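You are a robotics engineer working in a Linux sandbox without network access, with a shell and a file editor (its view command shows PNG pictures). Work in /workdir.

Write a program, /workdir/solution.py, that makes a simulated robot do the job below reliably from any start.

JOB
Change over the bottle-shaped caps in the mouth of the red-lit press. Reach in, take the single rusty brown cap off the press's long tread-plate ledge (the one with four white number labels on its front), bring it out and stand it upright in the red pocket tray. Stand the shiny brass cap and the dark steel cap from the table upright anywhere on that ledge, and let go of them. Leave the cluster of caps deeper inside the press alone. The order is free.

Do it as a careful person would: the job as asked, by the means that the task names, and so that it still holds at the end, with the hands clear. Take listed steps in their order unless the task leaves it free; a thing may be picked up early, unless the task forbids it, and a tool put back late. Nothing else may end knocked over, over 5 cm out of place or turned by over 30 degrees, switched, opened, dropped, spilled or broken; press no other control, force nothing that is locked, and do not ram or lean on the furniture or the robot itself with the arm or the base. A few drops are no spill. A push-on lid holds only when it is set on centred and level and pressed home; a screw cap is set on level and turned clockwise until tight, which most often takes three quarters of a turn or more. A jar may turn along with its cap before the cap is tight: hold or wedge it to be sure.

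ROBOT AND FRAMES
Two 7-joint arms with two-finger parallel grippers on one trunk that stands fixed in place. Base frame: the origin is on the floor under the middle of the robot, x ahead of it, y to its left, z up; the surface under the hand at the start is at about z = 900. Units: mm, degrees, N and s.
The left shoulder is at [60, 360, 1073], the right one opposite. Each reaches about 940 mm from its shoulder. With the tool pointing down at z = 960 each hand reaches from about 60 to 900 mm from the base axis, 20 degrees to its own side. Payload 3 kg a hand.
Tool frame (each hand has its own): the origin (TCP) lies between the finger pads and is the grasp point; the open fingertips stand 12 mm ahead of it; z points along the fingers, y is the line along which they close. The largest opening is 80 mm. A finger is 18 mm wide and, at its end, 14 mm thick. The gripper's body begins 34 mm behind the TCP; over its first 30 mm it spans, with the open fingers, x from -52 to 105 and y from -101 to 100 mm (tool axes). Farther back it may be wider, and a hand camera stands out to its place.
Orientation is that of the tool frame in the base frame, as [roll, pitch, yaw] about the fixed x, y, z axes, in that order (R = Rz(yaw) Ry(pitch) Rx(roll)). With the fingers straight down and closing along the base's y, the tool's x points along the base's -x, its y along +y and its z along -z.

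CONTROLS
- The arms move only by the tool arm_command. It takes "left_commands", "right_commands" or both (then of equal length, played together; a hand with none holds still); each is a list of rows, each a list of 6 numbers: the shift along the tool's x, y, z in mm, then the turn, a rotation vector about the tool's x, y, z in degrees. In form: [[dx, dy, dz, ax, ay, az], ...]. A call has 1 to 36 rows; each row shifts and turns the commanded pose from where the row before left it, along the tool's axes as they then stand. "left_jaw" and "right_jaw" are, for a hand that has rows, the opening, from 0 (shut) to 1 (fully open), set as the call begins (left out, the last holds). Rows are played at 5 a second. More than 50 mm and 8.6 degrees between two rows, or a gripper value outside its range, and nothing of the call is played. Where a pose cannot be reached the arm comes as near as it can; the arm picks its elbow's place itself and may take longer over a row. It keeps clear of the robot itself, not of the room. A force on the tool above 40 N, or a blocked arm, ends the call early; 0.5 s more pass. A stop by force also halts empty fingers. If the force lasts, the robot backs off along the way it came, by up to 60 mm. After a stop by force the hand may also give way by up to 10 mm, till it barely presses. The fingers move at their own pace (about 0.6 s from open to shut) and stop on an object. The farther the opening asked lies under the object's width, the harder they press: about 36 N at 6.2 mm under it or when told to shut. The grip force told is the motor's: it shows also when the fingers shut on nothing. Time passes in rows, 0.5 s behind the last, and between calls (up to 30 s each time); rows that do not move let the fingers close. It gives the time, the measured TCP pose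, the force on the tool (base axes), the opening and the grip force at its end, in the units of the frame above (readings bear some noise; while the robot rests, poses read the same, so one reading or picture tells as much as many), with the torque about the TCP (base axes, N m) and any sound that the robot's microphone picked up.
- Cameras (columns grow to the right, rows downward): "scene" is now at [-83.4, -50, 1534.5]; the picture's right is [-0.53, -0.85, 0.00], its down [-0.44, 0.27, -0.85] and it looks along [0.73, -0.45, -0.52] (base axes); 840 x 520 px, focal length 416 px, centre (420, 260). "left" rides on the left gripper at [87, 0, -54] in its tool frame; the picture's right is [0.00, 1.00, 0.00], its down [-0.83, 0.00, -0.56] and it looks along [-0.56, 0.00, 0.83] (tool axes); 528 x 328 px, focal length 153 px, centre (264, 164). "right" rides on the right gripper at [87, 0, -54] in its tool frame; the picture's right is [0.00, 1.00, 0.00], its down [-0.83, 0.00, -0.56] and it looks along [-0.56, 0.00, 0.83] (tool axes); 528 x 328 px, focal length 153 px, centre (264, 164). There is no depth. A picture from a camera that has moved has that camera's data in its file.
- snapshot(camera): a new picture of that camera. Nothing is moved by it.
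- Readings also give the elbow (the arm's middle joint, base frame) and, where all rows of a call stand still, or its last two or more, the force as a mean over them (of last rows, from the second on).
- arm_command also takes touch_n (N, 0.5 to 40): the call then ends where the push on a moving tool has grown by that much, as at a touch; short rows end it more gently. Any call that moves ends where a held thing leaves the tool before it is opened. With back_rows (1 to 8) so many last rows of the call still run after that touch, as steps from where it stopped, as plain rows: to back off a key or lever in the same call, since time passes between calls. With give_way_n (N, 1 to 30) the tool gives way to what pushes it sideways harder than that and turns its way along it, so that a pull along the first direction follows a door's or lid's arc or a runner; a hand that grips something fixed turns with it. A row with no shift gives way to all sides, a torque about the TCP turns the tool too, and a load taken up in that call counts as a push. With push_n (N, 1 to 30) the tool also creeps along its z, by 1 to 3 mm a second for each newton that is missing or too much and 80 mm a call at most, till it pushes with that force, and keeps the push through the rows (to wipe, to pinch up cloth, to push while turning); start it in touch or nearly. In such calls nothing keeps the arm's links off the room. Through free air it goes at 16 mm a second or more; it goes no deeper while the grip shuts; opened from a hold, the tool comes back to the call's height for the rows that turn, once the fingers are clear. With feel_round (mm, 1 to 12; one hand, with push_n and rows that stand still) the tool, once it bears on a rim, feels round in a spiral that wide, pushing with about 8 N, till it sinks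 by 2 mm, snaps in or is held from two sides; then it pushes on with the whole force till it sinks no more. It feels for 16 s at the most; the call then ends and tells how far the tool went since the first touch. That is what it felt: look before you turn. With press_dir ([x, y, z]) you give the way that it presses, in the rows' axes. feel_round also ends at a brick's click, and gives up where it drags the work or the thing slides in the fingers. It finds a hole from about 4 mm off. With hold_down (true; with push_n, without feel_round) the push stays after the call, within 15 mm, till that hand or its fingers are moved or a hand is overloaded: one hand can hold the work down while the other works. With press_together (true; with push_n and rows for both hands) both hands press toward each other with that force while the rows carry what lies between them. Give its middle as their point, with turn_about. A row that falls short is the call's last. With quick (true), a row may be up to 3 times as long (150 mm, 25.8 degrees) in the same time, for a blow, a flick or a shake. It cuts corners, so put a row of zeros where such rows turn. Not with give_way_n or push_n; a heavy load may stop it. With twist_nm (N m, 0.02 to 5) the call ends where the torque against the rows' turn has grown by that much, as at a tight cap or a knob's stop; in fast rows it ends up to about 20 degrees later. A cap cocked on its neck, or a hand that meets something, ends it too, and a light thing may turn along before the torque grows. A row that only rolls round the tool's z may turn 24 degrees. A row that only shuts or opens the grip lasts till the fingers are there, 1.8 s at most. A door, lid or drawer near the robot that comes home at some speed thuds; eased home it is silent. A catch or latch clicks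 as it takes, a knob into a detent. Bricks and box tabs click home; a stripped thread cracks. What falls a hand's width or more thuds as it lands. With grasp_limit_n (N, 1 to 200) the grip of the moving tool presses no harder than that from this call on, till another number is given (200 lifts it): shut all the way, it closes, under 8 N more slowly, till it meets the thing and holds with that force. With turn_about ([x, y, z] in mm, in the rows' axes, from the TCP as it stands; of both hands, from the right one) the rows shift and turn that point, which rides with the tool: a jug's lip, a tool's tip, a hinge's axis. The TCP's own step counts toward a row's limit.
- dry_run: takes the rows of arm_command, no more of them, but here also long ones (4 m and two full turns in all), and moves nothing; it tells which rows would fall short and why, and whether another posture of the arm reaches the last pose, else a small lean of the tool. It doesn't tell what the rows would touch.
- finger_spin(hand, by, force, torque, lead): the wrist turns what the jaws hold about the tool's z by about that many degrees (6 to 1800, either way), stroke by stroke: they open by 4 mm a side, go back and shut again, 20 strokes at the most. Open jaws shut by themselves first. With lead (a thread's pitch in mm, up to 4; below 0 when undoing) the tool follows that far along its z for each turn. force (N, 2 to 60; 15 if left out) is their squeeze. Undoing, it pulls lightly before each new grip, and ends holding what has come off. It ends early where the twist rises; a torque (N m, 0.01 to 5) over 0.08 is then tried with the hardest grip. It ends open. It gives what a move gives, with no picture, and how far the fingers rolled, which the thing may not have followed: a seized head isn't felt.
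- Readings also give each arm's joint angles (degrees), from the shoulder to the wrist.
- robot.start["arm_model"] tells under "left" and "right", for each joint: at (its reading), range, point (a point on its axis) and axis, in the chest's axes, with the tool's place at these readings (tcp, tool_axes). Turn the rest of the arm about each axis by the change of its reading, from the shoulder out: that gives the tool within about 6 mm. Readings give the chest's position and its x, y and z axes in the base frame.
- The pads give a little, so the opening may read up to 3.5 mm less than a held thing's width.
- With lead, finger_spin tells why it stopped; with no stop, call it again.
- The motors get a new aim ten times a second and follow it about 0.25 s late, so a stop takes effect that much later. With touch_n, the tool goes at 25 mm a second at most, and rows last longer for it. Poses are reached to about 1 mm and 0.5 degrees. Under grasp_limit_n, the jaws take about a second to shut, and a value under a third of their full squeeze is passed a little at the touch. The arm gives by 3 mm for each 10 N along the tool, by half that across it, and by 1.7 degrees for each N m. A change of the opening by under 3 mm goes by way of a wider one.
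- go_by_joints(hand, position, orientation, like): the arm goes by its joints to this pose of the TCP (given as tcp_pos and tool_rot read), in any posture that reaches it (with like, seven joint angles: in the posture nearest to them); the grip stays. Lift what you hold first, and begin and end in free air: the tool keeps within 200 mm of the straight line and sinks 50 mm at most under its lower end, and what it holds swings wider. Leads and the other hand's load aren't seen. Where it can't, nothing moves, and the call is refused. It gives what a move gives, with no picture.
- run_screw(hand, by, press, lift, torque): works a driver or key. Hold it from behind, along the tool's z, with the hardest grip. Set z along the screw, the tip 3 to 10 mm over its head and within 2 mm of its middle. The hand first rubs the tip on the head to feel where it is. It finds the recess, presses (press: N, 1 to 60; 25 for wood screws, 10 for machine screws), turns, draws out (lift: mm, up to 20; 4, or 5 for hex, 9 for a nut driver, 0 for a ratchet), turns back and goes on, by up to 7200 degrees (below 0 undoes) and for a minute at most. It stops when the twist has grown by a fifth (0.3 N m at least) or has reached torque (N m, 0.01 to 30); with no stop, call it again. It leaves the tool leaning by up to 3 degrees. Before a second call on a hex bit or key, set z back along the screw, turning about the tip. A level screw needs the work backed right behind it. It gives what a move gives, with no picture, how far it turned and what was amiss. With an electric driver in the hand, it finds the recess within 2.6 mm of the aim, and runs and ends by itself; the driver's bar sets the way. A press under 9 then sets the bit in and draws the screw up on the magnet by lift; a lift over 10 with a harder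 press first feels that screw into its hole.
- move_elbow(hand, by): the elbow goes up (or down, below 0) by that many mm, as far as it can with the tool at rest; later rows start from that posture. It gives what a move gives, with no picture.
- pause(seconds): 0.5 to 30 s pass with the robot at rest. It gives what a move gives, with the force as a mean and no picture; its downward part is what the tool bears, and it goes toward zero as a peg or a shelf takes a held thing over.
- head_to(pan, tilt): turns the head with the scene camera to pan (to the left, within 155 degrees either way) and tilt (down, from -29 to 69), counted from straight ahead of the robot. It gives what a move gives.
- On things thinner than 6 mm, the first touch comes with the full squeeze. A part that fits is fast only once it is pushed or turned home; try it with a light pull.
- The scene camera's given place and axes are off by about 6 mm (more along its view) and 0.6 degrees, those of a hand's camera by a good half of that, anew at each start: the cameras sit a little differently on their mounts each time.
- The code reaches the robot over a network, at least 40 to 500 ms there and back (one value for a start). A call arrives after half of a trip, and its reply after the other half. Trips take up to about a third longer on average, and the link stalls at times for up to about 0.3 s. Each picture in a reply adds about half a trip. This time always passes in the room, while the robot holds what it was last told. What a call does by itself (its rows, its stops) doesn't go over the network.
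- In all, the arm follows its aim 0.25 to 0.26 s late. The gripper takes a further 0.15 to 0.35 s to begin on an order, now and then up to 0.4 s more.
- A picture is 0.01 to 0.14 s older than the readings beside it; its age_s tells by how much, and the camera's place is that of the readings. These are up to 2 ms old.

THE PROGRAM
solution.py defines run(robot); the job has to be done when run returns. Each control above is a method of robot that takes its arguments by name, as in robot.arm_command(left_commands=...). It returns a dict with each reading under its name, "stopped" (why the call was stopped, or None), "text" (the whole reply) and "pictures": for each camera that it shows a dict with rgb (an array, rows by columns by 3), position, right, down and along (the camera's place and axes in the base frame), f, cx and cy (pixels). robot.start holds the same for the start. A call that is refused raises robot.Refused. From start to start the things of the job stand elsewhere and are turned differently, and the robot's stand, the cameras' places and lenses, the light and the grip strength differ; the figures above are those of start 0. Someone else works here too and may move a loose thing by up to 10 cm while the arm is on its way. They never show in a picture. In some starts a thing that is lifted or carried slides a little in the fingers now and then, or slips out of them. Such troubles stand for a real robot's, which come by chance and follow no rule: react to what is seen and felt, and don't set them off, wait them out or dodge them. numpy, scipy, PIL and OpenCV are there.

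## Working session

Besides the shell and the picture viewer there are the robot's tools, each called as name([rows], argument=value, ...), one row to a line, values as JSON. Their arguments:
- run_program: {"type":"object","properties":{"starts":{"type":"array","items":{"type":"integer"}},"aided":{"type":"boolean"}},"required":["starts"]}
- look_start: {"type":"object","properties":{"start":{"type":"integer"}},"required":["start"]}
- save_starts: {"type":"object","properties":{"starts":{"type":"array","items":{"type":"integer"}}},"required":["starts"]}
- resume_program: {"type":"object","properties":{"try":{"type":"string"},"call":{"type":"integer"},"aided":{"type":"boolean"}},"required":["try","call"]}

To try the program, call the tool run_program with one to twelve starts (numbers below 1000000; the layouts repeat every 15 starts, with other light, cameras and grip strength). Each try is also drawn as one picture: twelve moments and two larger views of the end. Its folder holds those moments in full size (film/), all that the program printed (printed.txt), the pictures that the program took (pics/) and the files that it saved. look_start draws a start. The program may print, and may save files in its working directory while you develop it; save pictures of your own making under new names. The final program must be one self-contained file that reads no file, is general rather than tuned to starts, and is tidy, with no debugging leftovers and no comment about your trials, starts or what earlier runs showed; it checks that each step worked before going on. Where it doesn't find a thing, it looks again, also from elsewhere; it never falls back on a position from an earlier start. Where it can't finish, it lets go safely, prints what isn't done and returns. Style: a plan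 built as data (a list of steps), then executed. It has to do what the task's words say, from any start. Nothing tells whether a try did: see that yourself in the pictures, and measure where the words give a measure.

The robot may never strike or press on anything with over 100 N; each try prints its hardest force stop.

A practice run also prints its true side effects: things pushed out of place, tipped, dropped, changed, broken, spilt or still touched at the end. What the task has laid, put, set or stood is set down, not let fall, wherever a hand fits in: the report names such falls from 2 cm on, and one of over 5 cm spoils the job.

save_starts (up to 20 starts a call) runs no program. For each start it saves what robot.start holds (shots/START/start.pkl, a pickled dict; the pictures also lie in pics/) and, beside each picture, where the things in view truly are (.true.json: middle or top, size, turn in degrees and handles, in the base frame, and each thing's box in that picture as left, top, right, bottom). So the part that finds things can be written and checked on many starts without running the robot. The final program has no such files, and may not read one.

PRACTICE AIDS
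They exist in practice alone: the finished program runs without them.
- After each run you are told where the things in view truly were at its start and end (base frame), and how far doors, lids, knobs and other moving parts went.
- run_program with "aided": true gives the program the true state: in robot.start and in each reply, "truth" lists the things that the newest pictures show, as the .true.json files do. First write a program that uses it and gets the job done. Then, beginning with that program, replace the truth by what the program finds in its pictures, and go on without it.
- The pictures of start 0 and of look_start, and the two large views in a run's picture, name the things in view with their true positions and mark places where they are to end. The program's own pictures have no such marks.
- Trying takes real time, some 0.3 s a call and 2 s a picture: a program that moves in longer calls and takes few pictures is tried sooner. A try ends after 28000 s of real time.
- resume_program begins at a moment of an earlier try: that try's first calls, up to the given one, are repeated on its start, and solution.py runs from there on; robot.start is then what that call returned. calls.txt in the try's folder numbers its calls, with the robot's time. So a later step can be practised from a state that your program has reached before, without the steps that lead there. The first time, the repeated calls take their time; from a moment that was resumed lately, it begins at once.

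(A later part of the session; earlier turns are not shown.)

```bash
cd /workdir/dev; cat src/20_arm.py
```

```text
# ------------------------------------------------- kinematics and planning

def hand_balls(opening, held=None):
    """Balls (x, y, z, radius) that cover the gripper, its camera, the wrist and a held cap, in the tool frame."""
    palm = [(x, y, z, 12) for x in (-40, -8, 24) for y in np.linspace(-89, 89, 9) for z in (-50, -75, -100)]
    fingers = [(0, side * (opening / 2 + y), z, radius)
               for side in (-1, 1) for y, z, radius in ((7, 3, 12), (12, -14, 13), (18, -30, 14))]
    behind = [(87, 0, -56, 24), (55, 0, -72, 20), (0, 0, -135, 60), (0, 0, -190, 55), (0, 0, -235, 55)]
    load = [(*(held.foot + held.axis * height), CAP_RADIUS + 3) for height in (12, 36, 60)] if held else []
    return np.array(palm + fingers + behind + load, float)


OPEN_HAND = hand_balls(OPEN)


class Arm:
    """Kinematics of one arm, for many postures at once (joint angles in radians)."""

    def __init__(self, model, chest):
        self.at = np.radians(model["at"])
        self.low, self.high = np.radians(model["range"]).T
        self.points = np.array(model["point"]) + chest
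        self.axes = unit(np.array(model["axis"]))
        self.tcp = np.array(model["tcp"]) + chest
        self.tool = Rotation.from_matrix(np.transpose(model["tool_axes"])).as_matrix()
        self.shoulder = self.points[0]

    def forward(self, q):
        """TCP, tool axes, and each joint's point and axis."""
        q = np.atleast_2d(q)
        turn, shift = np.tile(np.eye(3), (len(q), 1, 1)), np.zeros((len(q), 3))
        points, axes = [], []
        for point, axis, angle in zip(self.points, self.axes, (q - self.at).T[..., None, None]):
            points.append(turn @ point + shift)
            axes.append(turn @ axis)
            cross = np.cross(np.eye(3), axis)
            turn = turn @ (np.eye(3) + np.sin(angle) * cross + (1 - np.cos(angle)) * (cross @ cross))
            shift = points[-1] - turn @ point
        return turn @ self.tcp + shift, turn @ self.tool, np.stack(points, 1), np.stack(axes, 1)

    def pose(self, q):
        tcp, tool, _, _ = self.forward(q)
        return Pose(tcp[0], tool[0])

    def solve(self, origins, tool_axes, seeds, rounds=30):
        """The postures near the seeds that reach the poses, and which of them do."""
        q = np.array(seeds, float, ndmin=2)
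        for _ in range(rounds):
            tcp, tool, points, axes = self.forward(q)
            turn = Rotation.from_matrix(tool_axes @ tool.transpose(0, 2, 1)).as_rotvec()
            error = np.hstack([(origins - tcp) / 300, turn])
            effect = np.concatenate([np.cross(axes, tcp[:, None] - points) / 300, axes], 2)
            damped = effect.transpose(0, 2, 1) @ effect + 1e-3 * np.eye(6)
            step = (effect @ np.linalg.solve(damped, error[..., None]))[..., 0]
            step *= 0.5 / np.maximum(0.5, np.abs(step).max(1, keepdims=True))
            q = np.clip(q + step, self.low + 0.05, self.high - 0.05)
        return q, np.linalg.norm(error, axis=1) < 4e-3

    def leeway(self, q):
        """Degrees to the nearest joint limit or to a stretched elbow."""
        limits = np.minimum(q - self.low, self.high - q).min(1)
        return np.minimum(np.degrees(limits), np.degrees(q[:, 3]) - 30)

    def balls(self, q, on_tool=OPEN_HAND):
        """Centres and radii of the balls on the tool, and of balls that cover the links."""
        tcp, tool, points, axes = self.forward(q)
        elbow, wrist, hinge = points[:, 3], points[:, 4], axes[:, 5]
        links = [elbow + (wrist - elbow) * part for part in (0, 0.25, 0.5, 0.75, 1)]
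        links += [wrist + 70 * hinge, wrist - 70 * hinge]
        centres = np.hstack([tcp[:, None] + on_tool[:, :3] @ tool.transpose(0, 2, 1), np.stack(links, 1)])
        return centres, np.r_[on_tool[:, 3], [70] * 5, [58] * 2]

    def as_boxes(self, q):
        """This arm as obstacles for the other one."""
        centres, radii = self.balls(q)
        _, _, points, _ = self.forward(q)
        parts = [(centre, radius) for centre, radius in zip(centres[0], radii) if radius > 20]
        parts += [((self.shoulder + points[0, 3]) / 2, 75), (self.pose(q).out_of([0, 0, -50]), 100)]
        return [Box(Pose(centre, np.eye(3)), np.full(3, 0.9 * radius)) for centre, radius in parts]

    def pedestal(self):
        return Box.within(Pose(self.shoulder, np.eye(3)), (-90, -80, -400), (70, 80, 70))


class Planner:
    """Finds postures and ways for one arm among obstacles."""
    SEEDS = np.random.default_rng(0).uniform(
        np.radians([-80, -30, -50, 40, -90, 10, -200]), np.radians([80, 50, 50, 150, 90, 130, 100]), (24, 7))
    LEAST_GAP = 3.0
    TRAVEL_WEIGHTS = np.array([1.0, 1.0, 1.0, 0.5, 0.7, 0.3, 0.2])
    DETOURS = [(x, 0, z) for x, z in ((0, 30), (0, 80), (-80, 80), (-70, 0), (-140, 0), (-220, 50), (0, 160),
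                                      (-80, 160), (-160, 160), (80, 160), (-80, 260), (-200, 260), (80, 260))]

    def __init__(self, arm, on_tool, obstacles):
        self.arm, self.on_tool, self.obstacles = arm, on_tool, obstacles

    def gaps(self, q):
        """The gap to each obstacle (rows) in each posture (columns)."""
        centres, radii = self.arm.balls(q, self.on_tool)
        return np.array([(obstacle.distance(centres) - radii).min(1) for obstacle in self.obstacles])

    def hand_gap(self, pose):
        return (room(self.obstacles, pose.out_of(self.on_tool[:, :3])) - self.on_tool[:, 3]).min()

    def posture_cost(self, q, now):
        _, _, points, _ = self.arm.forward(q)
        low_elbow = np.maximum(self.arm.shoulder[2] + 150 - points[:, 3, 2], 0)
        twisted = np.maximum(np.degrees(np.abs(q[:, [0, 2, 4]])) - 60, 0).sum(1)
        cramped = np.maximum(22 - self.arm.leeway(q), 0)
        return 4 * np.abs(q - now) @ self.TRAVEL_WEIGHTS + 0.1 * low_elbow + 0.15 * twisted + 1.5 * cramped

    def rank(self, routes, penalties, now):
        """The routes that can be followed, best first, as (cost, index, first posture).

        A route is a list of tool poses, followed in straight lines; all are equally long.
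        """
        origins = np.array([[pose.origin for pose in route] for route in routes])
        axes = np.array([[pose.axes for pose in route] for route in routes])
        seeds = np.vstack([now, self.SEEDS])
        index = np.repeat(np.arange(len(routes)), len(seeds))
        q, reached = self.arm.solve(origins[index, -1], axes[index, -1], np.tile(seeds, (len(routes), 1)))
        cost = np.where(reached, self.posture_cost(q, now), np.inf).reshape(len(routes), -1)
        keep = (np.argsort(cost, 1)[:, :max(3, 300 // len(routes))] + len(seeds) * np.arange(len(routes))[:, None]).ravel()
        keep = keep[reached[keep]]
        if not len(keep):
            return []
        q, index = q[keep], index[keep]
        cost, gap, good = self.posture_cost(q, now), self.gaps(q).min(0), self.arm.leeway(q) > 6
        for leg in range(origins.shape[1] - 1, 0, -1):
            for part in (1 / 3, 2 / 3, 1):
                origin = origins[index, leg] * (1 - part) + origins[index, leg - 1] * part
                q, reached = self.arm.solve(origin, axes[index, leg - 1], q, 8)
                good &= reached & (self.arm.leeway(q) > 6)
                gap = np.minimum(gap, self.gaps(q).min(0))
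        cost = np.maximum(cost, self.posture_cost(q, now)) + 1.5 * np.maximum(22 - gap, 0) + np.array(penalties)[index]
        return [(cost[k], index[k], q[k]) for k in np.argsort(cost) if good[k] and gap[k] >= self.LEAST_GAP]

    def choices(self, offers, now):
        """Of some (route, penalty), those that can be followed, about best first, as (route, first posture)."""
        roomy = (offer for offer in sorted(offers, key=lambda offer: offer[1])
                 if min(map(self.hand_gap, offer[0])) >= self.LEAST_GAP)
        while batch := list(islice(roomy, 150)):
            for _, index, posture in self.rank(*zip(*batch), now)[:12]:
                yield batch[index][0], posture

    def way(self, start, goal, margin):
        """Postures that lead from start to goal clear of the obstacles; none if no way is found.

        The way keeps a margin from each obstacle, or less from those that are close at its ends.
        """
        ends = self.gaps(np.array([start, goal])).min(1)
        wanted = np.minimum(margin * np.minimum(ends / 50, 1), ends - 4)[:, None]

        @cache
        def clear(a, b):
            return (self.gaps(np.linspace(nodes[a], nodes[b], 25)) >= wanted).all()

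        nodes = np.array([start, goal])
        if clear(0, 1):
            return [goal]
        seeds = np.repeat(np.linspace(start, goal, 5), len(self.DETOURS), 0)
        tcp, tool, _, _ = self.arm.forward(seeds)
        q, reached = self.arm.solve(tcp + np.tile(self.DETOURS, (5, 1)), tool, seeds)
        nodes = np.vstack([nodes, q[reached & (self.gaps(q) >= wanted).all(0)]])
        lengths = np.abs(nodes[:, None] - nodes) @ self.TRAVEL_WEIGHTS + 1.0
        for _ in range(150):
            onward = dijkstra(lengths, indices=1, return_predecessors=True)[1]
            if onward[0] < 0:
                break
            legs = [(0, onward[0])]
            while legs[-1][1] != 1:
                legs.append((legs[-1][1], onward[legs[-1][1]]))
            blocked = [leg for leg in legs if not clear(*leg)]
            if not blocked:
                return [nodes[b] for _, b in legs]
            for a, b in blocked:
                lengths[a, b] = lengths[b, a] = np.inf
        return []


# ------------------------------------------------------------ robot's hand

class Hand:
    """One arm of the real robot: moves that are checked, and its latest readings."""
    STILL = [0.0] * 6

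    def __init__(self, robot, side):
        self.robot, self.side = robot, side
        self.readings = robot.start
        self.arm = Arm(robot.start["arm_model"][side], np.array(robot.start["chest position"]))
        self.parking = Pose(PARKING * (1, np.sign(self.arm.shoulder[1]), 1), tilted(180, 0))
        self.home = self.arm.shoulder * LEVEL + (370, 0, TABLE_Z)     # where on the table it works most easily
        self.lens = {}      # what is known of its camera
        self.gripping = False
        self.bumps = []     # obstacles that mark where it has met something unforeseen

    def read(self, name):
        return np.array(self.readings[f"{self.side}_{name}"])

    @property
    def pose(self):
        return Pose(self.read("tcp_pos"), Rotation.from_euler("xyz", self.read("tool_rot"), degrees=True).as_matrix())

    @property
    def joints(self):
        return np.radians(self.read("joint angles"))

    @property
    def width(self):
        return float(self.read("grip_width"))

    @property
    def holding(self):
        return self.gripping and self.width > 8

    def take(self, readings):
        """Keeps new readings; tells whether the call was stopped."""
        self.readings = readings
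        if self.gripping and not self.holding:
            raise Slip("the fingers are empty")
        return readings["stopped"] is not None

    def rest(self, seconds=0.5):
        self.take(self.robot.pause(seconds=seconds))

    def play(self, rows, **options):
        return self.take(self.robot.arm_command(**{f"{self.side}_commands": rows}, **options))

    def set_jaw(self, opening):
        self.gripping = False
        self.play([self.STILL] * 5, **{f"{self.side}_jaw": opening / OPEN})

    def grip(self):
        self.set_jaw(SHUT)
        if abs(self.width - 2 * CAP_RADIUS) > 5:
            raise Setback("the fingers did not close on the cap's body")
        self.gripping = True

    def rows_through(self, goals, step):
        rows = []
        for start, goal in zip([self.pose, *goals], goals):
            shift = goal.origin - start.origin
            turn = Rotation.from_matrix(start.axes.T @ goal.axes).as_rotvec(degrees=True)
            count = int(np.clip(np.ceil(max(np.linalg.norm(shift) / step, np.linalg.norm(turn) / 5)), 1, 34 // len(goals)))
            axes = start.axes @ Rotation.from_rotvec(np.outer(np.arange(count) / count, turn), degrees=True).as_matrix()
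            rows += [(np.r_[shift @ at, turn] / count).tolist() for at in axes]
        return rows

    def glide(self, *goals, step=20.0):
        """Goes in straight lines."""
        if self.play(self.rows_through(goals, step) + [self.STILL] * 2):
            raise Setback(self.readings["stopped"])
        if np.linalg.norm(self.pose.origin - goals[-1].origin) > 6:
            raise Setback("the arm fell short of its aim")

    def creep(self, goal, step=2.0, touch=3.0):
        """Goes gently in a straight line till it touches; tells whether it did."""
        return self.play(self.rows_through([goal], step), touch_n=touch)

    def _go_by_joints(self, q):
        pose = self.arm.pose(q)
        angles = Rotation.from_matrix(pose.axes).as_euler("xyz", degrees=True)
        return self.take(self.robot.go_by_joints(hand=self.side, position=pose.origin.tolist(),
                                                 orientation=angles.tolist(), like=np.degrees(q).tolist()))

    def swing(self, goal):
        """Goes by its joints to a posture, in pieces so that it keeps to the planned way; False if refused.

        If it bumps into something, it marks the place and goes back the way it came.
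        """
        start = self.joints
        postures = np.linspace(start, goal, 1 + int(np.ceil(np.abs(goal - start).max() / np.radians(100))))
        try:
            for before, q in zip(postures, postures[1:]):
                if self._go_by_joints(q):
                    why = self.readings["stopped"]
                    self.bumps.append(Box.within(self.pose, (-40, -60, -200), (60, 60, 0)))
                    self._go_by_joints(before)
                    raise Setback(why)
        except self.robot.Refused:
            return False
        return True
```

```bash
cd /workdir/dev; sed -n 1,300p src/40_job.py
```

```text
# ---------------------------------------------------------------- the cell

KINDS = {"rusty": "in the tray", "brass": "on the ledge", "steel": "on the ledge"}


class Cell:
    """Where things were last seen."""
    UPRIGHT_BONUS = 0.07

    def __init__(self, tray, ledge):
        self.tray, self.ledge = tray, ledge
        self.caps = {}
        self.clutter = Clutter(tray.origin)

    def spaces(self):
        return [table_space(self.ledge), ledge_space(self.ledge)]

    def caps_but(self, but):
        return [cap for kind, cap in self.caps.items() if kind != but]

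    def obstacles(self, but):
        tray = Box.within(self.tray, (*-TRAY_HALF, 0), (*TRAY_HALF, TRAY_HEIGHT))
        return furniture(self.ledge) + [tray, self.clutter] + self.caps_but(but)

    def best_cap(self, view, kind, least, near=None):
        """The likeliest pose of a cap in a view, if it agrees well enough with the picture; else None."""
        found = resting_caps(view, kind, TABLE_Z, table_space(self.ledge))
        if view.camera.origin[2] > LEDGE_Z + CAP_HEIGHT:
            found += [(cap, agreement) for cap, agreement in resting_caps(view, kind, LEDGE_Z, ledge_space(self.ledge))
                      if abs(self.ledge.into(cap.middle)[0]) < LEDGE_HALF[0] + 8]
        found = [(agreement + self.UPRIGHT_BONUS * cap.upright, cap) for cap, agreement in found
                 if agreement > least and view.shows([cap.middle])[0]
                 and all(other.distance(cap.middle) > 8 for other in start_buttons(self.ledge) + self.caps_but(kind))
                 and (near is None or np.linalg.norm(cap.middle - near) < 150)]
        return max(found, key=itemgetter(0), default=(0, None))[1]

    def notice(self, view, but=None):
        """Takes note of the green things, and of caps that are new or have been moved."""
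        self.clutter.update(view)
        for kind in KINDS:
            cap = None if kind == but else self.best_cap(view, kind, 0.74)
            if cap is None:
                continue
            if self.ledge.into(cap.middle)[0] > -GLOW_REACH and (kind == "steel" or kind in self.caps):
                continue    # in the red glow, the steel cap and the rusty one look alike
            well_seen = unit(view.camera.origin - cap.middle)[2] > 0.55 and view.shows([cap.foot, cap.top]).all()
            if kind not in self.caps or (well_seen and np.linalg.norm(cap.middle - self.caps[kind].middle) > 45):
                self.caps[kind] = cap

    def pockets(self):
        return self.tray.out_of([(x, y, POCKET_Z - TABLE_Z) for x, y in POCKETS])

    def in_place(self, kind):
        cap = self.caps[kind]
        if kind == "rusty":
            offsets = self.pockets() - cap.foot
            return cap.upright and np.hypot(*offsets[:, :2].T).min() < 12 and abs(offsets[0, 2]) < 12
        return cap.upright and (np.abs(self.ledge.into(cap.foot)) < [*LEDGE_HALF - 8, 12]).all()

    def nearest_cap(self, spot, but):
        return min((np.linalg.norm(spot - cap.middle) for cap in self.caps_but(but)), default=np.inf)

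    def pocket_spots(self, but):
        """The pockets, as (place, penalty); the best leave room to pick up the other caps."""
        return [(spot, 0.15 * max(260 - self.nearest_cap(spot, but), 0)) for spot in self.pockets()]

    def ledge_spots(self, but, near):
        """Places on the ledge with room for the hand, as (place, penalty); those near its ends are worst."""
        spots = {y: self.ledge.out_of([-22, y, 0]) for y in range(-400, 401, 25)}
        return [(spot, 0.02 * abs(spot[1] - near[1]) + 0.08 * max(abs(y) - 250, 0))
                for y, spot in spots.items() if self.nearest_cap(spot, but) > 140]

    def table_spots(self, but, near):
        """The best few places on the table with room around them, as (place, penalty)."""
        spots = self.ledge.out_of(list(product(range(-560, -240, 40), range(-560, 400, 40), [TABLE_Z - LEDGE_Z])))
        free = room(self.obstacles(but)[1:], spots + 15 * UP)
        penalties = 0.3 * np.maximum(130 - free, 0) + 0.05 * np.linalg.norm((spots - near) * LEVEL, axis=1)
        return [(spots[k], penalties[k]) for k in np.argsort(penalties)[:16] if free[k] > 60]

    def lookouts(self, offset):
        """Views (target, azimuth, dip, distance) that together show the ledge, the table, and what is under the ledge."""
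        table = TABLE_Z - LEDGE_Z
        rows = [(-20, 0, (-330, -50, 230), (0, 75, 260)),
                (-500, table, (-480, -200, 80, 330), (180, 88, 330)),
                (-250, table, (-550, -250, 50, 300), (0, 70, 380)),
                (-50, table, (-450, -180, 90), (0, 45, 315))]
        return [(self.ledge.out_of([x, y + offset, z]), *aim) for x, z, ys, aim in rows for y in ys]


# ----------------------------------------------------------------- the job

class Job:
    """The robot at work. Each public method is a step of the plan and raises Setback if it fails."""
    HEAD_AIMS = [(0, 30), (30, 30), (-15, 30), (15, 40), (-30, 35), (40, 25), (-10, 45), (-55, 35), (55, 35)]
    TRAY_VIEWS = [(180, 88, 330), (110, 85, 210), (250, 85, 210), (180, 65, 228)]
    POCKET_TRIES = (0.0, 2.5, -2.5, 5.0, -5.0)
    EASY_REACH = 820.0

    def __init__(self, robot):
        self.robot = robot
        self.hands = [Hand(robot, side) for side in ("left", "right")]
        self.hand, self.idle = self.hands
        self.main = None        # the hand on the side of the tray
        self.cell = None
        self.kind = None        # the cap that is being worked on
        self.held = None        # its pose in the tool frame, while it is gripped
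        self.misses = 0         # how often it has failed to come to rest from this grip
        self.doubt = False      # whether it may have moved since it was seen
        self.retreat = None     # a free pose that the hand can reach in a straight line
        self.fallen = set()     # the caps that have slipped out, and have not been set down since
        self.given_up = []      # a cap is listed for each step that failed with it
        self.checked = set()    # the caps that were seen in their places after the last grip
        self.search_offsets = cycle((0, 100, -100))

    # ---- moving and looking

    def _planner(self, on_tool, but, extra=()):
        robot = self.idle.arm.as_boxes(self.idle.joints) + [hand.arm.pedestal() for hand in self.hands]
        return Planner(self.hand.arm, on_tool, self.cell.obstacles(but) + robot + self.hand.bumps + list(extra))

    def _go(self, offers, opening=OPEN):
        """Goes to the beginning of the best of some (route, penalty), and returns that route."""
        planner = self._planner(hand_balls(opening), self.kind)
        traveller = self._planner(hand_balls(OPEN, self.held), self.kind if self.held else None, self.cell.spaces())
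        for margin, most in ((35, 12), (15, 24)):
            for route, posture in islice(planner.choices(offers, self.hand.joints), most):
                way = traveller.way(self.hand.joints, posture, margin)
                if way:
                    self.retreat = None
                    if all(self.hand.swing(q) for q in way):
                        self.retreat = route[0]
                        return route
        raise Unreachable("the arm finds no way there")

    def _choose_hand(self, cap):
        """The main hand does the work, unless a cap is far from it and nearer to the other one."""
        spans = {hand: np.linalg.norm(cap.middle - hand.arm.shoulder) for hand in self.hands}
        if self.hand is (self.main if spans[self.main] < self.EASY_REACH else min(spans, key=spans.get)):
            return
        self._go([([self.hand.parking], 0)])
        self.hand, self.idle, self.retreat = self.idle, self.hand, None
        if not self.hand.lens:
            view = self._survey(self.hand.home, 180, 88, 330)
            self.hand.lens = {"grey": table_grey(view, self.hand.home)}

    def _look(self):
        self.hand.rest()
        picture = self.robot.snapshot(camera=self.hand.side)["pictures"][self.hand.side]
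        view = View(picture, self.hand.width, **self.hand.lens)
        view.mark_press(self.cell.ledge)
        return view

    def _look_from(self, offers):
        self._go(offers)
        view = self._look()
        if self.hand.lens:
            self.cell.notice(view, but=self.kind)
        return view

    def _survey(self, *aim):
        """Looks at a place, with the hand outside the spaces where unseen things may stand."""
        spaces = Planner(self.hand.arm, OPEN_HAND, self.cell.spaces())
        return self._look_from([offer for offer in view_routes(*aim) if spaces.hand_gap(offer[0][0]) > 0])

    def _head_views(self):
        for pan, tilt in self.HEAD_AIMS:
            self.robot.head_to(pan=pan, tilt=tilt)
            yield View(self.robot.snapshot(camera="scene")["pictures"]["scene"])

    def _see_tray(self, view):
        tray = find_tray(view, self.cell.tray)
        if tray is None:
            raise Setback("the tray is not where it was")
        self.cell.tray = tray

    # ---- steps that get to know the cell

    def find_places(self):
        for hand in self.hands:
            hand.glide(hand.parking, step=40)
        tray = ledge = None
        for view in chain([View(self.robot.start["pictures"]["scene"])], self._head_views()):
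            tray = tray or spot_tray(view)
            ledge = ledge or match_ledge(view, (650, 1150), (-900, 1100), len(LABELS))
            if tray and ledge:
                self.hand, self.idle = sorted(self.hands, key=lambda hand: np.linalg.norm(hand.home - tray.origin))
                self.main, self.cell = self.hand, Cell(tray, ledge)
                return
        raise Setback("the tray or the ledge is not to be seen")

    def calibrate_camera(self):
        sightings = []
        for aim in self.TRAY_VIEWS * 3:
            view = self._survey(self.cell.tray.origin, *aim)
            tray = find_tray(view, self.cell.tray)
            if tray is None:
                continue
            self.cell.tray = tray
            sightings = sightings[1 - len(self.TRAY_VIEWS):] + [(view, tray)]
            if len(sightings) < len(self.TRAY_VIEWS):
                continue
            mount, tray, misfit = calibrate(sightings)
            if misfit < 0.3:
                widest = max((view for view, _ in sightings), key=lambda view: view.camera.origin[2])
                widest.grey = table_grey(widest, tray.origin)
                self.hand.lens = {"mount": mount, "grey": widest.grey}
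                self.cell.tray = tray
                self.cell.notice(widest)
                return
        raise Setback("the views of the tray do not agree")

    def measure_ledge(self):
        shoulder = self.cell.ledge.into(self.hand.arm.shoulder)[1]
        for offset in (0, 150, -150):
            target = self.cell.ledge.out_of([-20, np.clip(shoulder + offset, -270, 270), 0])
            view = self._survey(target, 0, 50, 330, 20)
            ledge = find_ledge(view, self.cell.ledge)
            if ledge is not None:
                self.cell.ledge = ledge
                self.cell.caps.pop("rusty", None)   # only now can it be told from the brown things behind the ledge
                view.mark_press(ledge)
                self.cell.notice(view)
                return
        raise Setback("the labels of the ledge are not to be seen")

    # ---- finding a cap

    def _close_views(self, cap, dip):
        return close_view_routes(cap.middle, self.cell.obstacles(self.kind), 0, dip)

    def _inspect(self, near):
        """A cap's pose from two close views, or None if it is not there."""
        self._choose_hand(near)
        first = self._look_from(self._close_views(near, 85))
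        near = self.cell.best_cap(first, self.kind, 0.5, near.middle)
        if near is None:
            return None
        sight = unit(first.camera.origin - near.middle)
        second = self._look_from([(route, penalty) for route, penalty in self._close_views(near, 50)
                                  if 0.5 < unit(route[0].out_of(HAND_CAMERA.origin) - near.middle) @ sight < 0.85])
        cap, agreement = cap_from_views([first, second], self.kind, near)
        return settled(cap) if agreement > 0.56 else None

    def _search(self, near):
        """Looks over the table and the ledge, beginning near a place."""
        lookouts = self.cell.lookouts(next(self.search_offsets))
        for aim in sorted(lookouts, key=lambda aim: np.linalg.norm(aim[0] - near)):
            with suppress(Unreachable):
                rough = self.cell.best_cap(self._survey(*aim), self.kind, 0.62)
                cap = rough and self._inspect(rough)
                if cap:
                    return cap
        raise Setback("it is nowhere to be seen")

    def _locate(self):
        """Makes sure that the pose of the cap is known well enough to plan a grasp."""
        cap = self.cell.caps.get(self.kind)
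        if cap is None or self.doubt or not cap.upright:
            near = self.hand.pose.origin if cap is None else cap.middle
            self.cell.caps.pop(self.kind, None)
            self.cell.caps[self.kind] = (cap and self._inspect(cap)) or self._search(near)
        self.doubt = False

    def _still_there(self, view, cap):
        """A cap as it is seen now, if it is about where and how it was; else the new sighting is noted."""
        if cap.upright:
            seen = self.cell.best_cap(view, self.kind, 0.55, cap.middle)
        else:
            seen, agreement = fit_cap([Patch(view, self.kind, cap.middle)], cap, SLIDES_AND_SWIVELS)
            seen = seen if agreement > 0.6 else None
        if seen is not None:
            self.cell.caps[self.kind] = seen
            if seen.axis @ cap.axis > 0.95 and np.linalg.norm((seen.foot - cap.foot) * LEVEL) < 15:
                return cap.shifted((seen.foot - cap.foot) * LEVEL)
        raise Setback("the cap is not where it was")

    # ---- handling a cap

    def _close_on_standing(self, cap, grasp):
        """Goes round an upright cap, centres on it by its bore and grips it; returns its pose in the hand."""
        self.hand.glide(grasp, step=15)
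        top = find_top(self._look(), cap, 10)
        if top is None:
            raise Setback("the cap does not stand between the fingers")
        self.hand.glide(grasp.shifted(top - cap.top), step=5)
        self.hand.grip()
        return cap.shifted(top - cap.top).into(self.hand.pose)

    def _close_on_lying(self, cap, grasp, opening):
        """Feels its way round a lying cap and grips it; returns its pose in the hand."""
        self.hand.set_jaw(opening)
        self.hand.glide(grasp.shifted(45 * unit(self.hand.pose.origin - grasp.origin)), step=15)
        if self.hand.creep(grasp, 3.0) and np.linalg.norm(self.hand.pose.origin - grasp.origin) > 5:
            raise Setback("the fingers met something beside the cap")
        self.hand.grip()
        return squared(cap.into(self.hand.pose))

    def _go_to_grasp(self, cap):
        """Goes to where the best grasp of a cap begins; returns its route, and the opening that it needs."""
        if cap.upright:
```

```bash
cd /workdir/dev; sed -n 300,580p src/40_job.py; cat feas.py
```

```text
        if cap.upright:
            return self._go(grasp_routes(standing_grasps(cap), self.cell.ledge)), OPEN
        for skew, opening in LYING_OPENINGS.items():
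            with suppress(Unreachable):
                grasps = lying_grasps(cap, self.kind, skew, opening)
                return self._go(grasp_routes(grasps, self.cell.ledge), opening), opening
        raise Unreachable("the fingers cannot get round the cap")

    def _pick(self):
        cap = self.cell.caps[self.kind]
        self._choose_hand(cap)
        (hover, grasp, lifted, *away), opening = self._go_to_grasp(cap)
        view = self._look()
        self.cell.notice(view, but=self.kind)
        seen = self._still_there(view, cap)
        aim = grasp.shifted(seen.foot - cap.foot)
        self.checked.clear()
        self.misses = 0
        try:
            self.held = self._close_on_standing(seen, aim) if cap.upright else self._close_on_lying(seen, aim, opening)
        except Setback:
            self.hand.set_jaw(opening)
            self.hand.glide(hover)
            raise
        gripped = self.hand.pose
        if self.cell.in_place(self.kind):   # it fell there, and only has to be set down properly
            self.hand.glide(gripped.shifted(10 * UP), step=10)
            self.hand.creep(gripped.shifted(-6 * UP))
            return self._release()
        self.hand.glide(gripped.shifted(lifted.origin - grasp.origin), step=15)
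        if self._caught_by_neck():
            self.hand.creep(gripped)
            self._release()
            raise Slip("the cap slid down to its neck, and was set back")
        self.retreat = away[0]
        self.hand.glide(*away, step=25)
        self._check_hold()

    def _nudge(self):
        """Pushes a lying cap out of a place where the fingers cannot get round it."""
        cap = self.cell.caps[self.kind]
        self.cell.clutter.make_way(cap)
        obstacles = self.cell.obstacles(self.kind) + brinks(self.cell.ledge)
        hover, beside, pushed, clear = self._go(nudge_routes(cap, obstacles, self.hand.home), SHUT)
        seen = self._still_there(self._look(), cap)
        self.doubt = True
        self.hand.set_jaw(SHUT)
        if not self.hand.creep(beside.shifted(seen.foot - cap.foot), 5.0):
            self.hand.creep(pushed.shifted(seen.foot - cap.foot), 5.0, touch=8.0)
            self.cell.caps[self.kind] = seen.shifted((self.hand.pose.origin - beside.origin) * LEVEL)
            hover = backed(self.hand.pose).shifted(clear.origin - backed(pushed).origin)
        self.hand.glide(hover)
        self.hand.set_jaw(OPEN)

    def _caught_by_neck(self):
        """Tells whether the cap has newly dropped in the fingers, so that they pinch its neck."""
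        dropped = self.hand.width < 1.5 * CAP_RADIUS and grip_height(self.held) < 62
        if dropped:
            self.held = self.held.shifted((grip_height(self.held) - NECK_GRIP_HEIGHT) * self.held.axis)
        return dropped

    def _check_hold(self):
        """Looks at how the cap sits in the fingers, and returns that view."""
        view = self._look()
        self._caught_by_neck()
        if 20 < standing_tilt(self.held) < 80:
            self.held = held_cap(view, self.kind, self.hand.pose, self.held) or self.held
        return view

    def _hover(self, offers, tray_matters=False):
        """Carries the cap to just above where it is to be set down; returns the pose for that."""
        *lead, above, pose = self._go(offers)
        before = self.held
        view = self._check_hold()
        self.cell.notice(view, but=self.kind)
        if tray_matters:
            was = self.cell.tray.origin
            self._see_tray(view)
            if np.linalg.norm(self.cell.tray.origin - was) > 8:
                raise Setback("the tray has been moved")
        if self.held.axis @ before.axis < 0.997 or np.linalg.norm(self.held.foot - before.foot) > 8:
            raise Slip("the cap slid in the fingers")
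        self.retreat = lead[-1]
        self.hand.glide(*lead[1:], above, step=25)
        return pose

    def _touch_down(self, level, slack):
        """Lowers the cap till it touches; tells whether that was within so many mm of a level."""
        def height():
            cap = self.held.out_of(self.hand.pose)
            return min(cap.foot[2], cap.top[2]) - CAP_RADIUS * np.hypot(*cap.axis[:2]) - level

        self._caught_by_neck()
        touched = self.hand.creep(self.hand.pose.shifted(-(height() + slack + 6) * UP))
        self._caught_by_neck()
        return touched and abs(height()) < slack

    def _release(self):
        """Lets go and draws back; a cap that should stand is looked at."""
        cap = settled(self.held.out_of(self.hand.pose))
        self.cell.caps[self.kind], self.held = cap, None
        self.fallen.discard(self.kind)
        self.hand.set_jaw(OPEN)
        self.hand.glide(backed(self.hand.pose))
        if cap.upright:
            self._still_there(self._look(), cap)

    def _put_in_tray(self):
        pose = self._hover(standing_routes(self.held, self.cell.pocket_spots(self.kind)), tray_matters=True)
        for offset in self.POCKET_TRIES:
            self._see_tray(self._check_hold())
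            foot = self.held.out_of(self.hand.pose).foot
            shift = min((self.cell.pockets() - foot) * LEVEL, key=np.linalg.norm)
            above = self.hand.pose.shifted(shift + offset * unit(pose.axes[:, 2] * LEVEL))
            self.hand.glide(above, step=5)
            if self._touch_down(POCKET_Z, 10):
                self._see_tray(self._look())
                self.cell.caps[self.kind] = self.held.out_of(self.hand.pose)
                if self.cell.in_place(self.kind):
                    return self._release()
            self.hand.glide(above, step=10)
        self.misses += 1
        raise Setback("the cap does not go into a pocket")

    def _put_on_level(self, level, offers):
        self._hover(offers)
        above = self.hand.pose
        if not self._touch_down(level, 16):
            self.hand.glide(above, step=10)
            self.misses += 1
            raise Setback("the cap did not come to rest where it should")
        self._release()

    def _put_on_ledge(self):
        spots = self.cell.ledge_spots(self.kind, self.hand.arm.shoulder)
        self._put_on_level(LEDGE_Z, ledge_routes(self.held, spots, self.cell.ledge))

    def _put_on_table(self):
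        """Stands the cap on the table, or else lays it there, to be gripped anew."""
        spots = self.cell.table_spots(self.kind, (self.hand.home + self.main.home) / 2)
        if regrips_needed(self.held, self.kind) < 2 and self.misses < 2:
            with suppress(Unreachable):
                return self._put_on_level(TABLE_Z, standing_routes(self.held, spots))
        self._put_on_level(TABLE_Z, laying_routes(self.held, spots))

    def _put(self):
        if regrips_needed(self.held, self.kind) == 0 and not self.misses:
            with suppress(Unreachable):
                if self.kind != "rusty":
                    return self._put_on_ledge()
                if self.hand is self.main:
                    return self._put_in_tray()
        self._put_on_table()

    # ---- steps that do the work

    def move_cap(self, kind):
        self.kind = kind
        for _ in range(9):
            if self.held is not None:
                self._put()
                continue
            self._locate()
            if self.cell.in_place(kind) and kind not in self.fallen:
                return
            try:
                self._pick()
            except Unreachable:
                if self.cell.caps[kind].upright:
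                    raise
                self._nudge()
        raise Setback("it takes too many grips")

    def check_cap(self, kind):
        """Looks at a cap once more, and puts it right if need be."""
        if kind in self.checked or self.given_up.count(kind) > 1:
            return
        self.kind = kind
        if self.held is None and not self.doubt and kind in self.cell.caps and self.cell.in_place(kind):
            self._choose_hand(self.cell.caps[kind])
            view = self._look_from(self._close_views(self.cell.caps[kind], 70))
            if kind == "rusty":
                self._see_tray(view)
            self._still_there(view, self.cell.caps[kind])
        self.move_cap(kind)
        self.checked.add(kind)

    def clear_hand(self):
        self.kind = None
        self._go(view_routes(self.hand.home, 180, 88, 400))

    def recover(self):
        """Gets ready to try a step again."""
        if not self.hand.holding:
            if self.held is not None:
                self.held = None
                self.cell.caps.pop(self.kind, None)
                self.fallen.add(self.kind)
            self.hand.gripping = False
            if self.retreat is not None:
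                with suppress(Setback):
                    self.hand.glide(self.retreat)
            self.hand.set_jaw(OPEN)
        self.doubt = self.held is None

    def give_up(self):
        """Ends a step that has failed, and sets down what the hand still holds."""
        self.given_up.append(self.kind)
        if self.held is not None:
            with suppress(Setback):
                self._put_on_table()
        if self.held is not None:
            with suppress(Setback):
                self.hand.creep(self.hand.pose.shifted((TABLE_Z - self.hand.pose.origin[2]) * UP))
                self._release()
        self.recover()
        self.doubt = False


def settled(cap):
    """A cap that nearly stands or lies on the table or on the ledge does so exactly."""
    if cap.upright:
        axis, height, within = UP, CAP_HEIGHT / 2, 12
    elif abs(cap.axis[2]) < 0.2:
        axis, height, within = unit(cap.axis * LEVEL), CAP_RADIUS, 7
    else:
        return cap
    sinks = np.array([TABLE_Z, LEDGE_Z]) + height - cap.middle[2]
    sink = next(iter(sinks[np.abs(sinks) < within]), 0)
    return Cap.around(cap.middle + sink * UP, axis)


# ---------------------------------------------------------------- the plan

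@dataclass
class Step:
    what: str
    action: Callable
    arguments: tuple = ()
    tries: int = 5
    vital: bool = False


MOST_SLIPS = 20
MOVES = [Step(f"stand the {kind} cap {KINDS[kind]}", Job.move_cap, (kind,)) for kind in ("rusty", "steel", "brass")]
CHECKS = [Step(f"check the {kind} cap", Job.check_cap, (kind,), tries=3) for kind in ("brass", "steel", "rusty")]
PLAN = [
    Step("find the tray and the ledge", Job.find_places, tries=2, vital=True),
    Step("calibrate the hand's camera on the tray", Job.calibrate_camera, tries=3, vital=True),
    Step("measure the ledge", Job.measure_ledge, tries=2, vital=True),
    *MOVES,
    *CHECKS * 3,    # the later rounds look again only if a cap had to be put right in between
    Step("take the hand clear", Job.clear_hand, tries=2),
]


def carry_out(job, step):
    """Tries a step till it works; tells whether it did."""
    failures = slips = 0
    while failures < step.tries and slips < MOST_SLIPS:
        try:
            step.action(job, *step.arguments)
            return True
        except Setback as setback:
            print(f"{step.what}: {setback}")
            slips += isinstance(setback, Slip)
            failures += not isinstance(setback, Slip)
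            job.recover()
    job.give_up()
    return False


def run(robot):
    job = Job(robot)
    for step in PLAN:
        if not carry_out(job, step) and step.vital:
            break
    undone = [f"the {kind} cap is not known to stand {place}" for kind, place in KINDS.items() if kind not in job.checked]
    print("Not done: " + "; ".join(undone) if undone else "All three caps stand in their places.")
exec(open('/workdir/dev/rp.py').read())
job,fr=replay('010_start14',52,own=True); old=job
start,calls=loadcalls('010_start14')
job=Job(Fake(start,calls,0)); job.hand,job.idle=job.hands[1],job.hands[0]
for h in job.hands: h.readings=old.hand.readings
job.cell=Cell(Pose(old.cell.tray.origin,old.cell.tray.axes),Pose(old.cell.ledge.origin,old.cell.ledge.axes))
job.cell.clutter.taken,job.cell.clutter.nearest,job.cell.clutter.grid=old.cell.clutter.taken,old.cell.clutter.nearest,old.cell.clutter.grid
job.cell.caps={k:Cap(c.foot,c.axis) for k,c in old.cell.caps.items()}; job.kind='steel'
def plan(offers,opening=OPEN):
    pl=job._planner(hand_balls(opening),job.kind); tr=job._planner(hand_balls(OPEN,job.held),job.kind if job.held else None,job.cell.spaces())
    for route,q in islice(pl.choices(offers,job.hand.joints),24):
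        if tr.way(job.hand.joints,q,15): return route
def lying(dx,dy,az,level=TABLE_Z): return Cap(job.cell.ledge.out_of([dx,dy,level-LEDGE_Z+18.2])-39*heading(az),heading(az))
def verdict(cap):
    job.cell.caps['steel']=cap; r=None
    for skew,opening in LYING_OPENINGS.items():
        r=plan(grasp_routes(lying_grasps(cap,'steel',skew,opening)),opening)
        if r: return (str(regrips_needed(squared(cap.into(r[1])),'steel'))+(f's{skew}' if skew else '')+"'"*int(r[1].origin[2]-cap.middle[2]>3)).ljust(5)
    return 'n    ' if plan(nudge_routes(cap,job.cell.obstacles('steel')+brinks(job.cell.ledge),job.hand.home),SHUT) else '-    '
if __name__=='__main__':
    t=time.time()
    cap=lying(-325,-41,32); print('by the sponge',verdict(cap),time.time()-t)
    r=plan(nudge_routes(cap,job.cell.obstacles('steel')+brinks(job.cell.ledge),job.hand.home),SHUT); print(r and (r[1].origin,r[2].origin,r[1].axes[:,2]))
    for dx,dy,level in eval(sys.argv[1]):
        print(dx,dy,level,' '.join(verdict(lying(dx,dy,az,level)) for az in range(0,360,30)),'view',plan(job._close_views(lying(dx,dy,0,level),85)) is not None,flush=True)
    print(time.time()-t)
```

```bash
cd /workdir/dev; cat src/30_view.py src/32_ledge.py
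```

```text
# ---------------------------------------------------------------- pictures

class View:
    """A picture, its camera, and what of it the gripper hides.

    mount is the camera's error on its mount: a shift and a turn in the camera's own axes.
    grey is the colour in which the camera shows the table.
    """

    def __init__(self, picture, opening=None, mount=np.zeros(6), grey=np.full(3, 110.0)):
        self.grey = grey
        self.rgb = np.asarray(picture["rgb"], np.float32)[..., :3]
        axes = np.column_stack([picture["right"], picture["down"], picture["along"]])
        self.nominal = Pose(np.array(picture["position"], float), Rotation.from_matrix(axes).as_matrix())
        self.focal = picture["f"]
        self.centre = np.array([picture["cx"], picture["cy"]]) - 0.5
        self.remount(mount)
        self.clear = np.ones(self.rgb.shape[:2], np.float32)
        self.murky = self.glow = np.zeros_like(self.clear)
        if opening is not None:
            self.hide_gripper(opening)

    def remount(self, mount):
        self.mount = np.array(mount)
        turn = Rotation.from_rotvec(mount[3:], degrees=True).as_matrix()
        self.camera = Pose(self.nominal.out_of(mount[:3]), self.nominal.axes @ turn)

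    def hide_gripper(self, opening):
        tool = Pose(self.nominal.out_of(HAND_CAMERA.into(np.zeros(3))), self.nominal.axes @ HAND_CAMERA.axes.T)
        margin = 1.0 if self.mount.any() else 4.0
        for side in (-1, 1):
            for sections in zip(FINGER, FINGER[1:]):
                self.hide(tool.out_of([(x * (wide + margin), side * (opening / 2 + y), z)
                                       for z, inner, outer, wide in sections
                                       for x in (-1, 1) for y in (inner - margin, outer + margin)]))
        palm_edge = self.project(tool.out_of([31 + margin, 0, -40]))[1]
        self.clear[int(palm_edge):] = 0

    def hide(self, points):
        cv2.fillConvexPoly(self.clear, cv2.convexHull(np.round(self.project(points)).astype(np.int32)), 0)

    def mark_press(self, ledge):
        """Marks the table in the press's red glow, and the murky inside of the press, which has the colours of caps."""
        pixels = np.moveaxis(np.indices(self.clear.shape)[::-1], 0, -1)
        level = LEDGE_Z if self.camera.origin[2] > LEDGE_Z else TABLE_Z
        self.murky = np.float32(ledge.into(self.on_level(pixels, level))[..., 0] > LEDGE_HALF[0] + 4)
        self.glow = np.float32(ledge.into(self.on_level(pixels, TABLE_Z))[..., 0] > -GLOW_REACH)

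    def project(self, points):
        """Pixels of points; those behind the camera land far outside the picture."""
        local = self.camera.into(points)
        depth = local[..., 2:]
        return np.where(depth > 1, self.centre + self.focal * local[..., :2] / np.maximum(depth, 1), -1e4)

    def rays(self, pixels):
        flat = (np.asarray(pixels, float) - self.centre) / self.focal
        return np.concatenate([flat, np.ones_like(flat[..., :1])], -1) @ self.camera.axes.T

    def on_level(self, pixels, z):
        rays = self.rays(pixels)
        return self.camera.origin + rays * (z - self.camera.origin[2]) / np.minimum(rays[..., 2:], -1e-3)

    def shows(self, points):
        return sample(self.clear, self.project(points)) > 0.99


def sample(image, pixels):
    """The image's values at fractional pixels; zero outside it."""
    coordinates = np.moveaxis(pixels[..., ::-1], -1, 0)
    if image.ndim == 2:
        return map_coordinates(image, coordinates, order=1, prefilter=False)
    return np.stack([sample(layer, pixels) for layer in np.moveaxis(image, -1, 0)], -1)


def blur(image, sigma):
    return cv2.GaussianBlur(image, (0, 0), sigma)


def ramp(values, zero, one):
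    return np.clip((values - zero) / (one - zero), 0, 1)


def level_grid(middle, reach, step, z):
    """Points of a level square, indexed by x and y."""
    ticks = np.arange(-reach, reach + step / 2, step)
    x, y = np.meshgrid(middle[0] + ticks, middle[1] + ticks, indexing="ij")
    return np.stack([x, y, np.full_like(x, z)], -1)


def rectangle(middle, half, z, spacing, inset):
    """Points along the sides of a level rectangle, with the sides' directions."""
    points, directions = [], []
    for along, across in ((0, 1), (1, 0)):
        run = half[along] - inset
        for side in (-1, 1):
            for offset in np.linspace(-run, run, int(2 * run / spacing) + 1):
                point = np.array([*middle, z], float)
                point[along] += offset
                point[across] += side * half[across]
                points.append(point)
                directions.append(np.eye(3)[along])
    return np.array(points), np.array(directions)


def trace_lines(view, response, points, directions, reach):
    """Where a response peaks across model lines: the pixels, the lines' normals, and which were found."""
    pixels = view.project(points)
    along = unit(view.project(points + directions) - pixels + 1e-9)
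    normals = along[:, ::-1] * [1, -1]
    offsets = np.arange(-reach, reach + 0.01, 0.25)
    probes = pixels[:, None] + normals[:, None] * offsets[:, None]
    values = np.mean([response(probes + slide * along[:, None], normals[:, None]) for slide in (-1, 0, 1)], 0)
    best = np.argmax(values, 1)
    weights = np.maximum(values - 0.5 * values.max(1, keepdims=True), 0)
    weights *= np.abs(offsets - offsets[best][:, None]) < 1.6
    centres = weights @ offsets / (weights.sum(1) + 1e-9)
    found = (best > 0) & (best < len(offsets) - 1) & (values.max(1) > 0.04) & (sample(view.clear, probes).min(1) > 0.99)
    return pixels + normals * centres[:, None], normals, found


def robust_fit(residuals, start, spread, noise=0.3):
    """Least squares that ignores stray residuals; spread is how far each value may be expected from zero."""
    values = np.array(start, float)
    for width in (8, 5, 3, 2, 2):
        now = residuals(values) / noise
        slopes = np.column_stack([(residuals(values + 0.01 * e) / noise - now) / 0.01 for e in np.eye(len(values))])
        weighted = slopes / (1 + (now[:, None] / width) ** 2)
        values -= np.linalg.solve(weighted.T @ slopes + np.diag(spread ** -2.0), weighted.T @ now + values / spread ** 2)
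    return values


def line_errors(view, frame, traced):
    points, pixels, normals = traced
    return ((view.project(frame.out_of(points)) - pixels) * normals).sum(1)


def nudged(pose, change):
    return Pose(pose.origin + [change[0], change[1], 0], about_z(change[2]) @ pose.axes)


def refit(view, frame, traced):
    """A level frame, shifted and turned so that its lines fall on the traced ones."""
    spread = np.array([9.0, 9.0, 5.0])
    return nudged(frame, robust_fit(lambda v: line_errors(view, nudged(frame, v), traced), np.zeros(3), spread))


# -------------------------------------------------------------------- tray

TRAY_RIMS = [np.vstack(part) for part in zip(*[rectangle(pocket, POCKET_HALF, POCKET_RIM, 4, 4) for pocket in POCKETS])]
MOUNT_SPREAD = np.array([4.0, 4.0, 6.0, 0.6, 0.6, 0.6])


def redness(view):
    """1 on the tray's red, 0 on the grey table."""
    red, green, blue = np.moveaxis(blur(view.rgb, 0.8) + 4, -1, 0)
    return ramp(np.log(red / np.maximum(green, blue)), 0.3, 0.55)


def spot_tray(view):
    """The rough place of the red tray in a picture from afar, or None."""
    grid = level_grid((400, 0), 1000, 5, TABLE_Z + 15)[120:270]
    pixels = view.project(grid)
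    red = (sample(redness(view) * view.clear, pixels) > 0.5).astype(np.uint8)
    red = cv2.morphologyEx(red, cv2.MORPH_OPEN, np.ones((5, 5), np.uint8))
    count, labels, stats, _ = cv2.connectedComponentsWithStats(red)
    detail = sample(np.abs(blur(view.rgb[..., 0], 0.7) - blur(view.rgb[..., 0], 2.5)) / (view.rgb[..., 0] + 20), pixels)
    blobs = [labels == k for k in range(1, count) if 350 < stats[k, cv2.CC_STAT_AREA] < 2200]
    blobs = [blob for blob in blobs if detail[blob].mean() > 0.04]
    if not blobs:
        return None
    middle = grid[max(blobs, key=np.sum)].mean(0)
    return Pose.level(middle[0], middle[1], TABLE_Z, 0)


def match_tray(view, near):
    """The tray's pose to a few mm, from the pattern of its rims within reach of a place, or None."""
    step, size = 2.0, 70
    grid = level_grid(near.origin, 290, step, TABLE_Z + POCKET_RIM)
    pixels = view.project(grid)
    red, clear = sample(redness(view), pixels), sample(view.clear, pixels) > 0.99
    bright = np.log(sample(view.rgb[..., 0], pixels) + 8)
    ridges = np.clip(blur(bright, 0.7) - blur(bright, 2.0), -0.15, 0.15) * red * clear
    paint = (red - 0.5) * clear
    patch = level_grid((0, 0), size * step, step, 0)
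    best = (-np.inf, None)
    for yaw in np.arange(-90, 90, 3.0):
        local = np.abs(patch @ about_z(yaw))[..., :2]
        off_rim = np.min([np.abs(np.abs(local - pocket).max(-1) - POCKET_HALF[0]) for pocket in POCKETS], 0)
        rims = np.exp(-(off_rim / 2.5) ** 2)
        inside = (local < TRAY_BODY_HALF).all(-1)
        score = (cv2.matchTemplate(np.float32(ridges), np.float32(rims / rims.sum() / 0.15), cv2.TM_CCORR)
                 + cv2.matchTemplate(np.float32(paint), np.float32(inside / inside.sum()), cv2.TM_CCORR))
        row, column = np.unravel_index(np.argmax(score), score.shape)
        if score[row, column] > best[0]:
            best = (score[row, column], Pose.level(*grid[row + size, column + size, :2], TABLE_Z, yaw))
    return best[1] if best[0] > 0.2 else None


def trace_rims(view, tray, reach):
    bright = np.log(blur(view.rgb @ np.float32([0.6, 0.3, 0.1]), 0.5) + 8)

    def ridge(pixels, normals):
        flanks = sample(bright, pixels + 2 * normals) + sample(bright, pixels - 2 * normals)
        return sample(bright, pixels) - flanks / 2

    points, directions = TRAY_RIMS
    pixels, normals, found = trace_lines(view, ridge, tray.out_of(points), directions @ tray.axes.T, reach)
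    return points[found], pixels[found], normals[found]


def find_tray(view, near):
    """The tray's exact pose in a hand picture, or None."""
    tray = match_tray(view, near)
    if tray is None:
        return None
    for reach in (4, 2.5):
        traced = trace_rims(view, tray, reach)
        tray = refit(view, tray, traced)
    tolerance = 0.7 if view.mount.any() else 2.0
    return tray if np.sum(np.abs(line_errors(view, tray, traced)) < tolerance) > 60 else None


def calibrate(sightings):
    """From (view, tray) pairs seen from different sides: the camera's mount error, the tray, and the misfit in pixels."""
    for view, _ in sightings:
        view.remount(np.zeros(6))
    traces = [(view, trace_rims(view, tray, 4)) for view, tray in sightings]
    tray, values = sightings[-1][1], np.zeros(9)

    def errors(trial):
        moved = nudged(tray, trial[6:])
        for view, _ in traces:
            view.remount(trial[:6])
        return np.concatenate([line_errors(view, moved, traced) for view, traced in traces])

    for (view, traced), (_, seen) in zip(traces, sightings):
        if abs(seen.yaw - tray.yaw) > 90:
            traced[0][:, :2] *= -1
    for _ in range(2):
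        values = robust_fit(errors, values, np.r_[MOUNT_SPREAD, 20, 20, 5])
        errors(values)
        traces = [(view, trace_rims(view, nudged(tray, values[6:]), 2.5)) for view, _ in traces]
    tray = nudged(tray, values[6:])
    return values[:6], tray, max(np.median(np.abs(line_errors(view, tray, traced))) for view, traced in traces)


def table_grey(view, near):
    """The colour in which a camera shows the bare table."""
    points = level_grid(near, 200, 8, TABLE_Z)
    colours = sample(view.rgb, view.project(points[view.shows(points)]))
    return np.median(colours[np.ptp(np.log(colours + 4), axis=1) < 0.27], 0)


# ------------------------------------------------------------------- ledge

LABELS = np.array([(-75.0, y, -17.5) for y in (447.0, 152.0, -127.0, -414.0)])
LABEL_HALF = np.array([0.0, 63.5, 27.5])


def whiteness(view):
    """Brightness, with the writing on the labels wiped out."""
    return np.log(cv2.morphologyEx(blur(view.rgb.min(-1), 0.6), cv2.MORPH_CLOSE, np.ones((5, 5))) + 8)


def match_ledge(view, x_range, y_range, least_labels):
    """The ledge's rough pose from the row of white labels on its front, or None.

    A label is brighter than what is beside it and has writing on it; one that is missing counts against a pose.
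    """
    white = whiteness(view)
    ink = blur(white - np.log(view.rgb.min(-1) + 8), 1.5)
    inside = [(0, y, z) for y in (-50, 0, 50) for z in (-15, 15)]
    beside = [(0, y, z) for y in (-77, 77) for z in (-15, 15)]
    writing = [(0, y, 0) for y in range(-36, 37, 12)]
    probes = LABELS[:, None] + np.array(inside + beside + writing)
    x, y = np.meshgrid(np.arange(*x_range, 10.0), np.arange(*y_range, 10.0))
    origins = np.column_stack([x.ravel(), y.ravel(), np.full(x.size, LEDGE_Z)])
    height_errors = (0,) if view.mount.any() else (-14, -7, 0, 7, 14)
    best = (0, None)
    for yaw, rise in product(np.arange(-15, 16, 3.0), height_errors):
        pixels = view.project(origins[:, None, None] + probes @ about_z(yaw).T + rise * UP)
        inner, outer, written = np.split(pixels, np.cumsum([len(inside), len(beside)]), axis=2)
        contrast = np.clip(sample(white, inner).min(-1) - sample(white, outer).mean(-1), 0, 0.6)
        likeness = contrast * ramp(sample(ink, written).mean(-1), 0.03, 0.08) - 0.3
        likeness *= sample(view.clear, outer).min(-1) > 0.99
        score = likeness.sum(1) * ((likeness > 0).sum(1) >= least_labels)
        if score.max() > best[0]:
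            best = (score.max(), Pose.level(*origins[np.argmax(score)], yaw))
    return best[1]


def find_ledge(view, near):
    """The ledge's exact pose in a hand picture, or None."""
    x, y, _ = near.origin
    ledge = match_ledge(view, (x - 100, x + 100), (y - 100, y + 100), 2)
    if ledge is None:
        return None
    white = whiteness(view)

    def edge(pixels, normals):
        return np.abs(sample(white, pixels + normals) - sample(white, pixels - normals))

    flat, directions = rectangle((0, 0), LABEL_HALF[1:], 0, 10, 8)
    points = (LABELS[:, None] + np.roll(flat, 1, 1)).reshape(-1, 3)
    directions = np.tile(np.roll(directions, 1, 1), (len(LABELS), 1))
    for reach in (5, 3):
        pixels, normals, found = trace_lines(view, edge, ledge.out_of(points), directions @ ledge.axes.T, reach)
        traced = points[found], pixels[found], normals[found]
        ledge = refit(view, ledge, traced)
    return ledge if np.sum(np.abs(line_errors(view, ledge, traced)) < 1.5) > 30 else None
```

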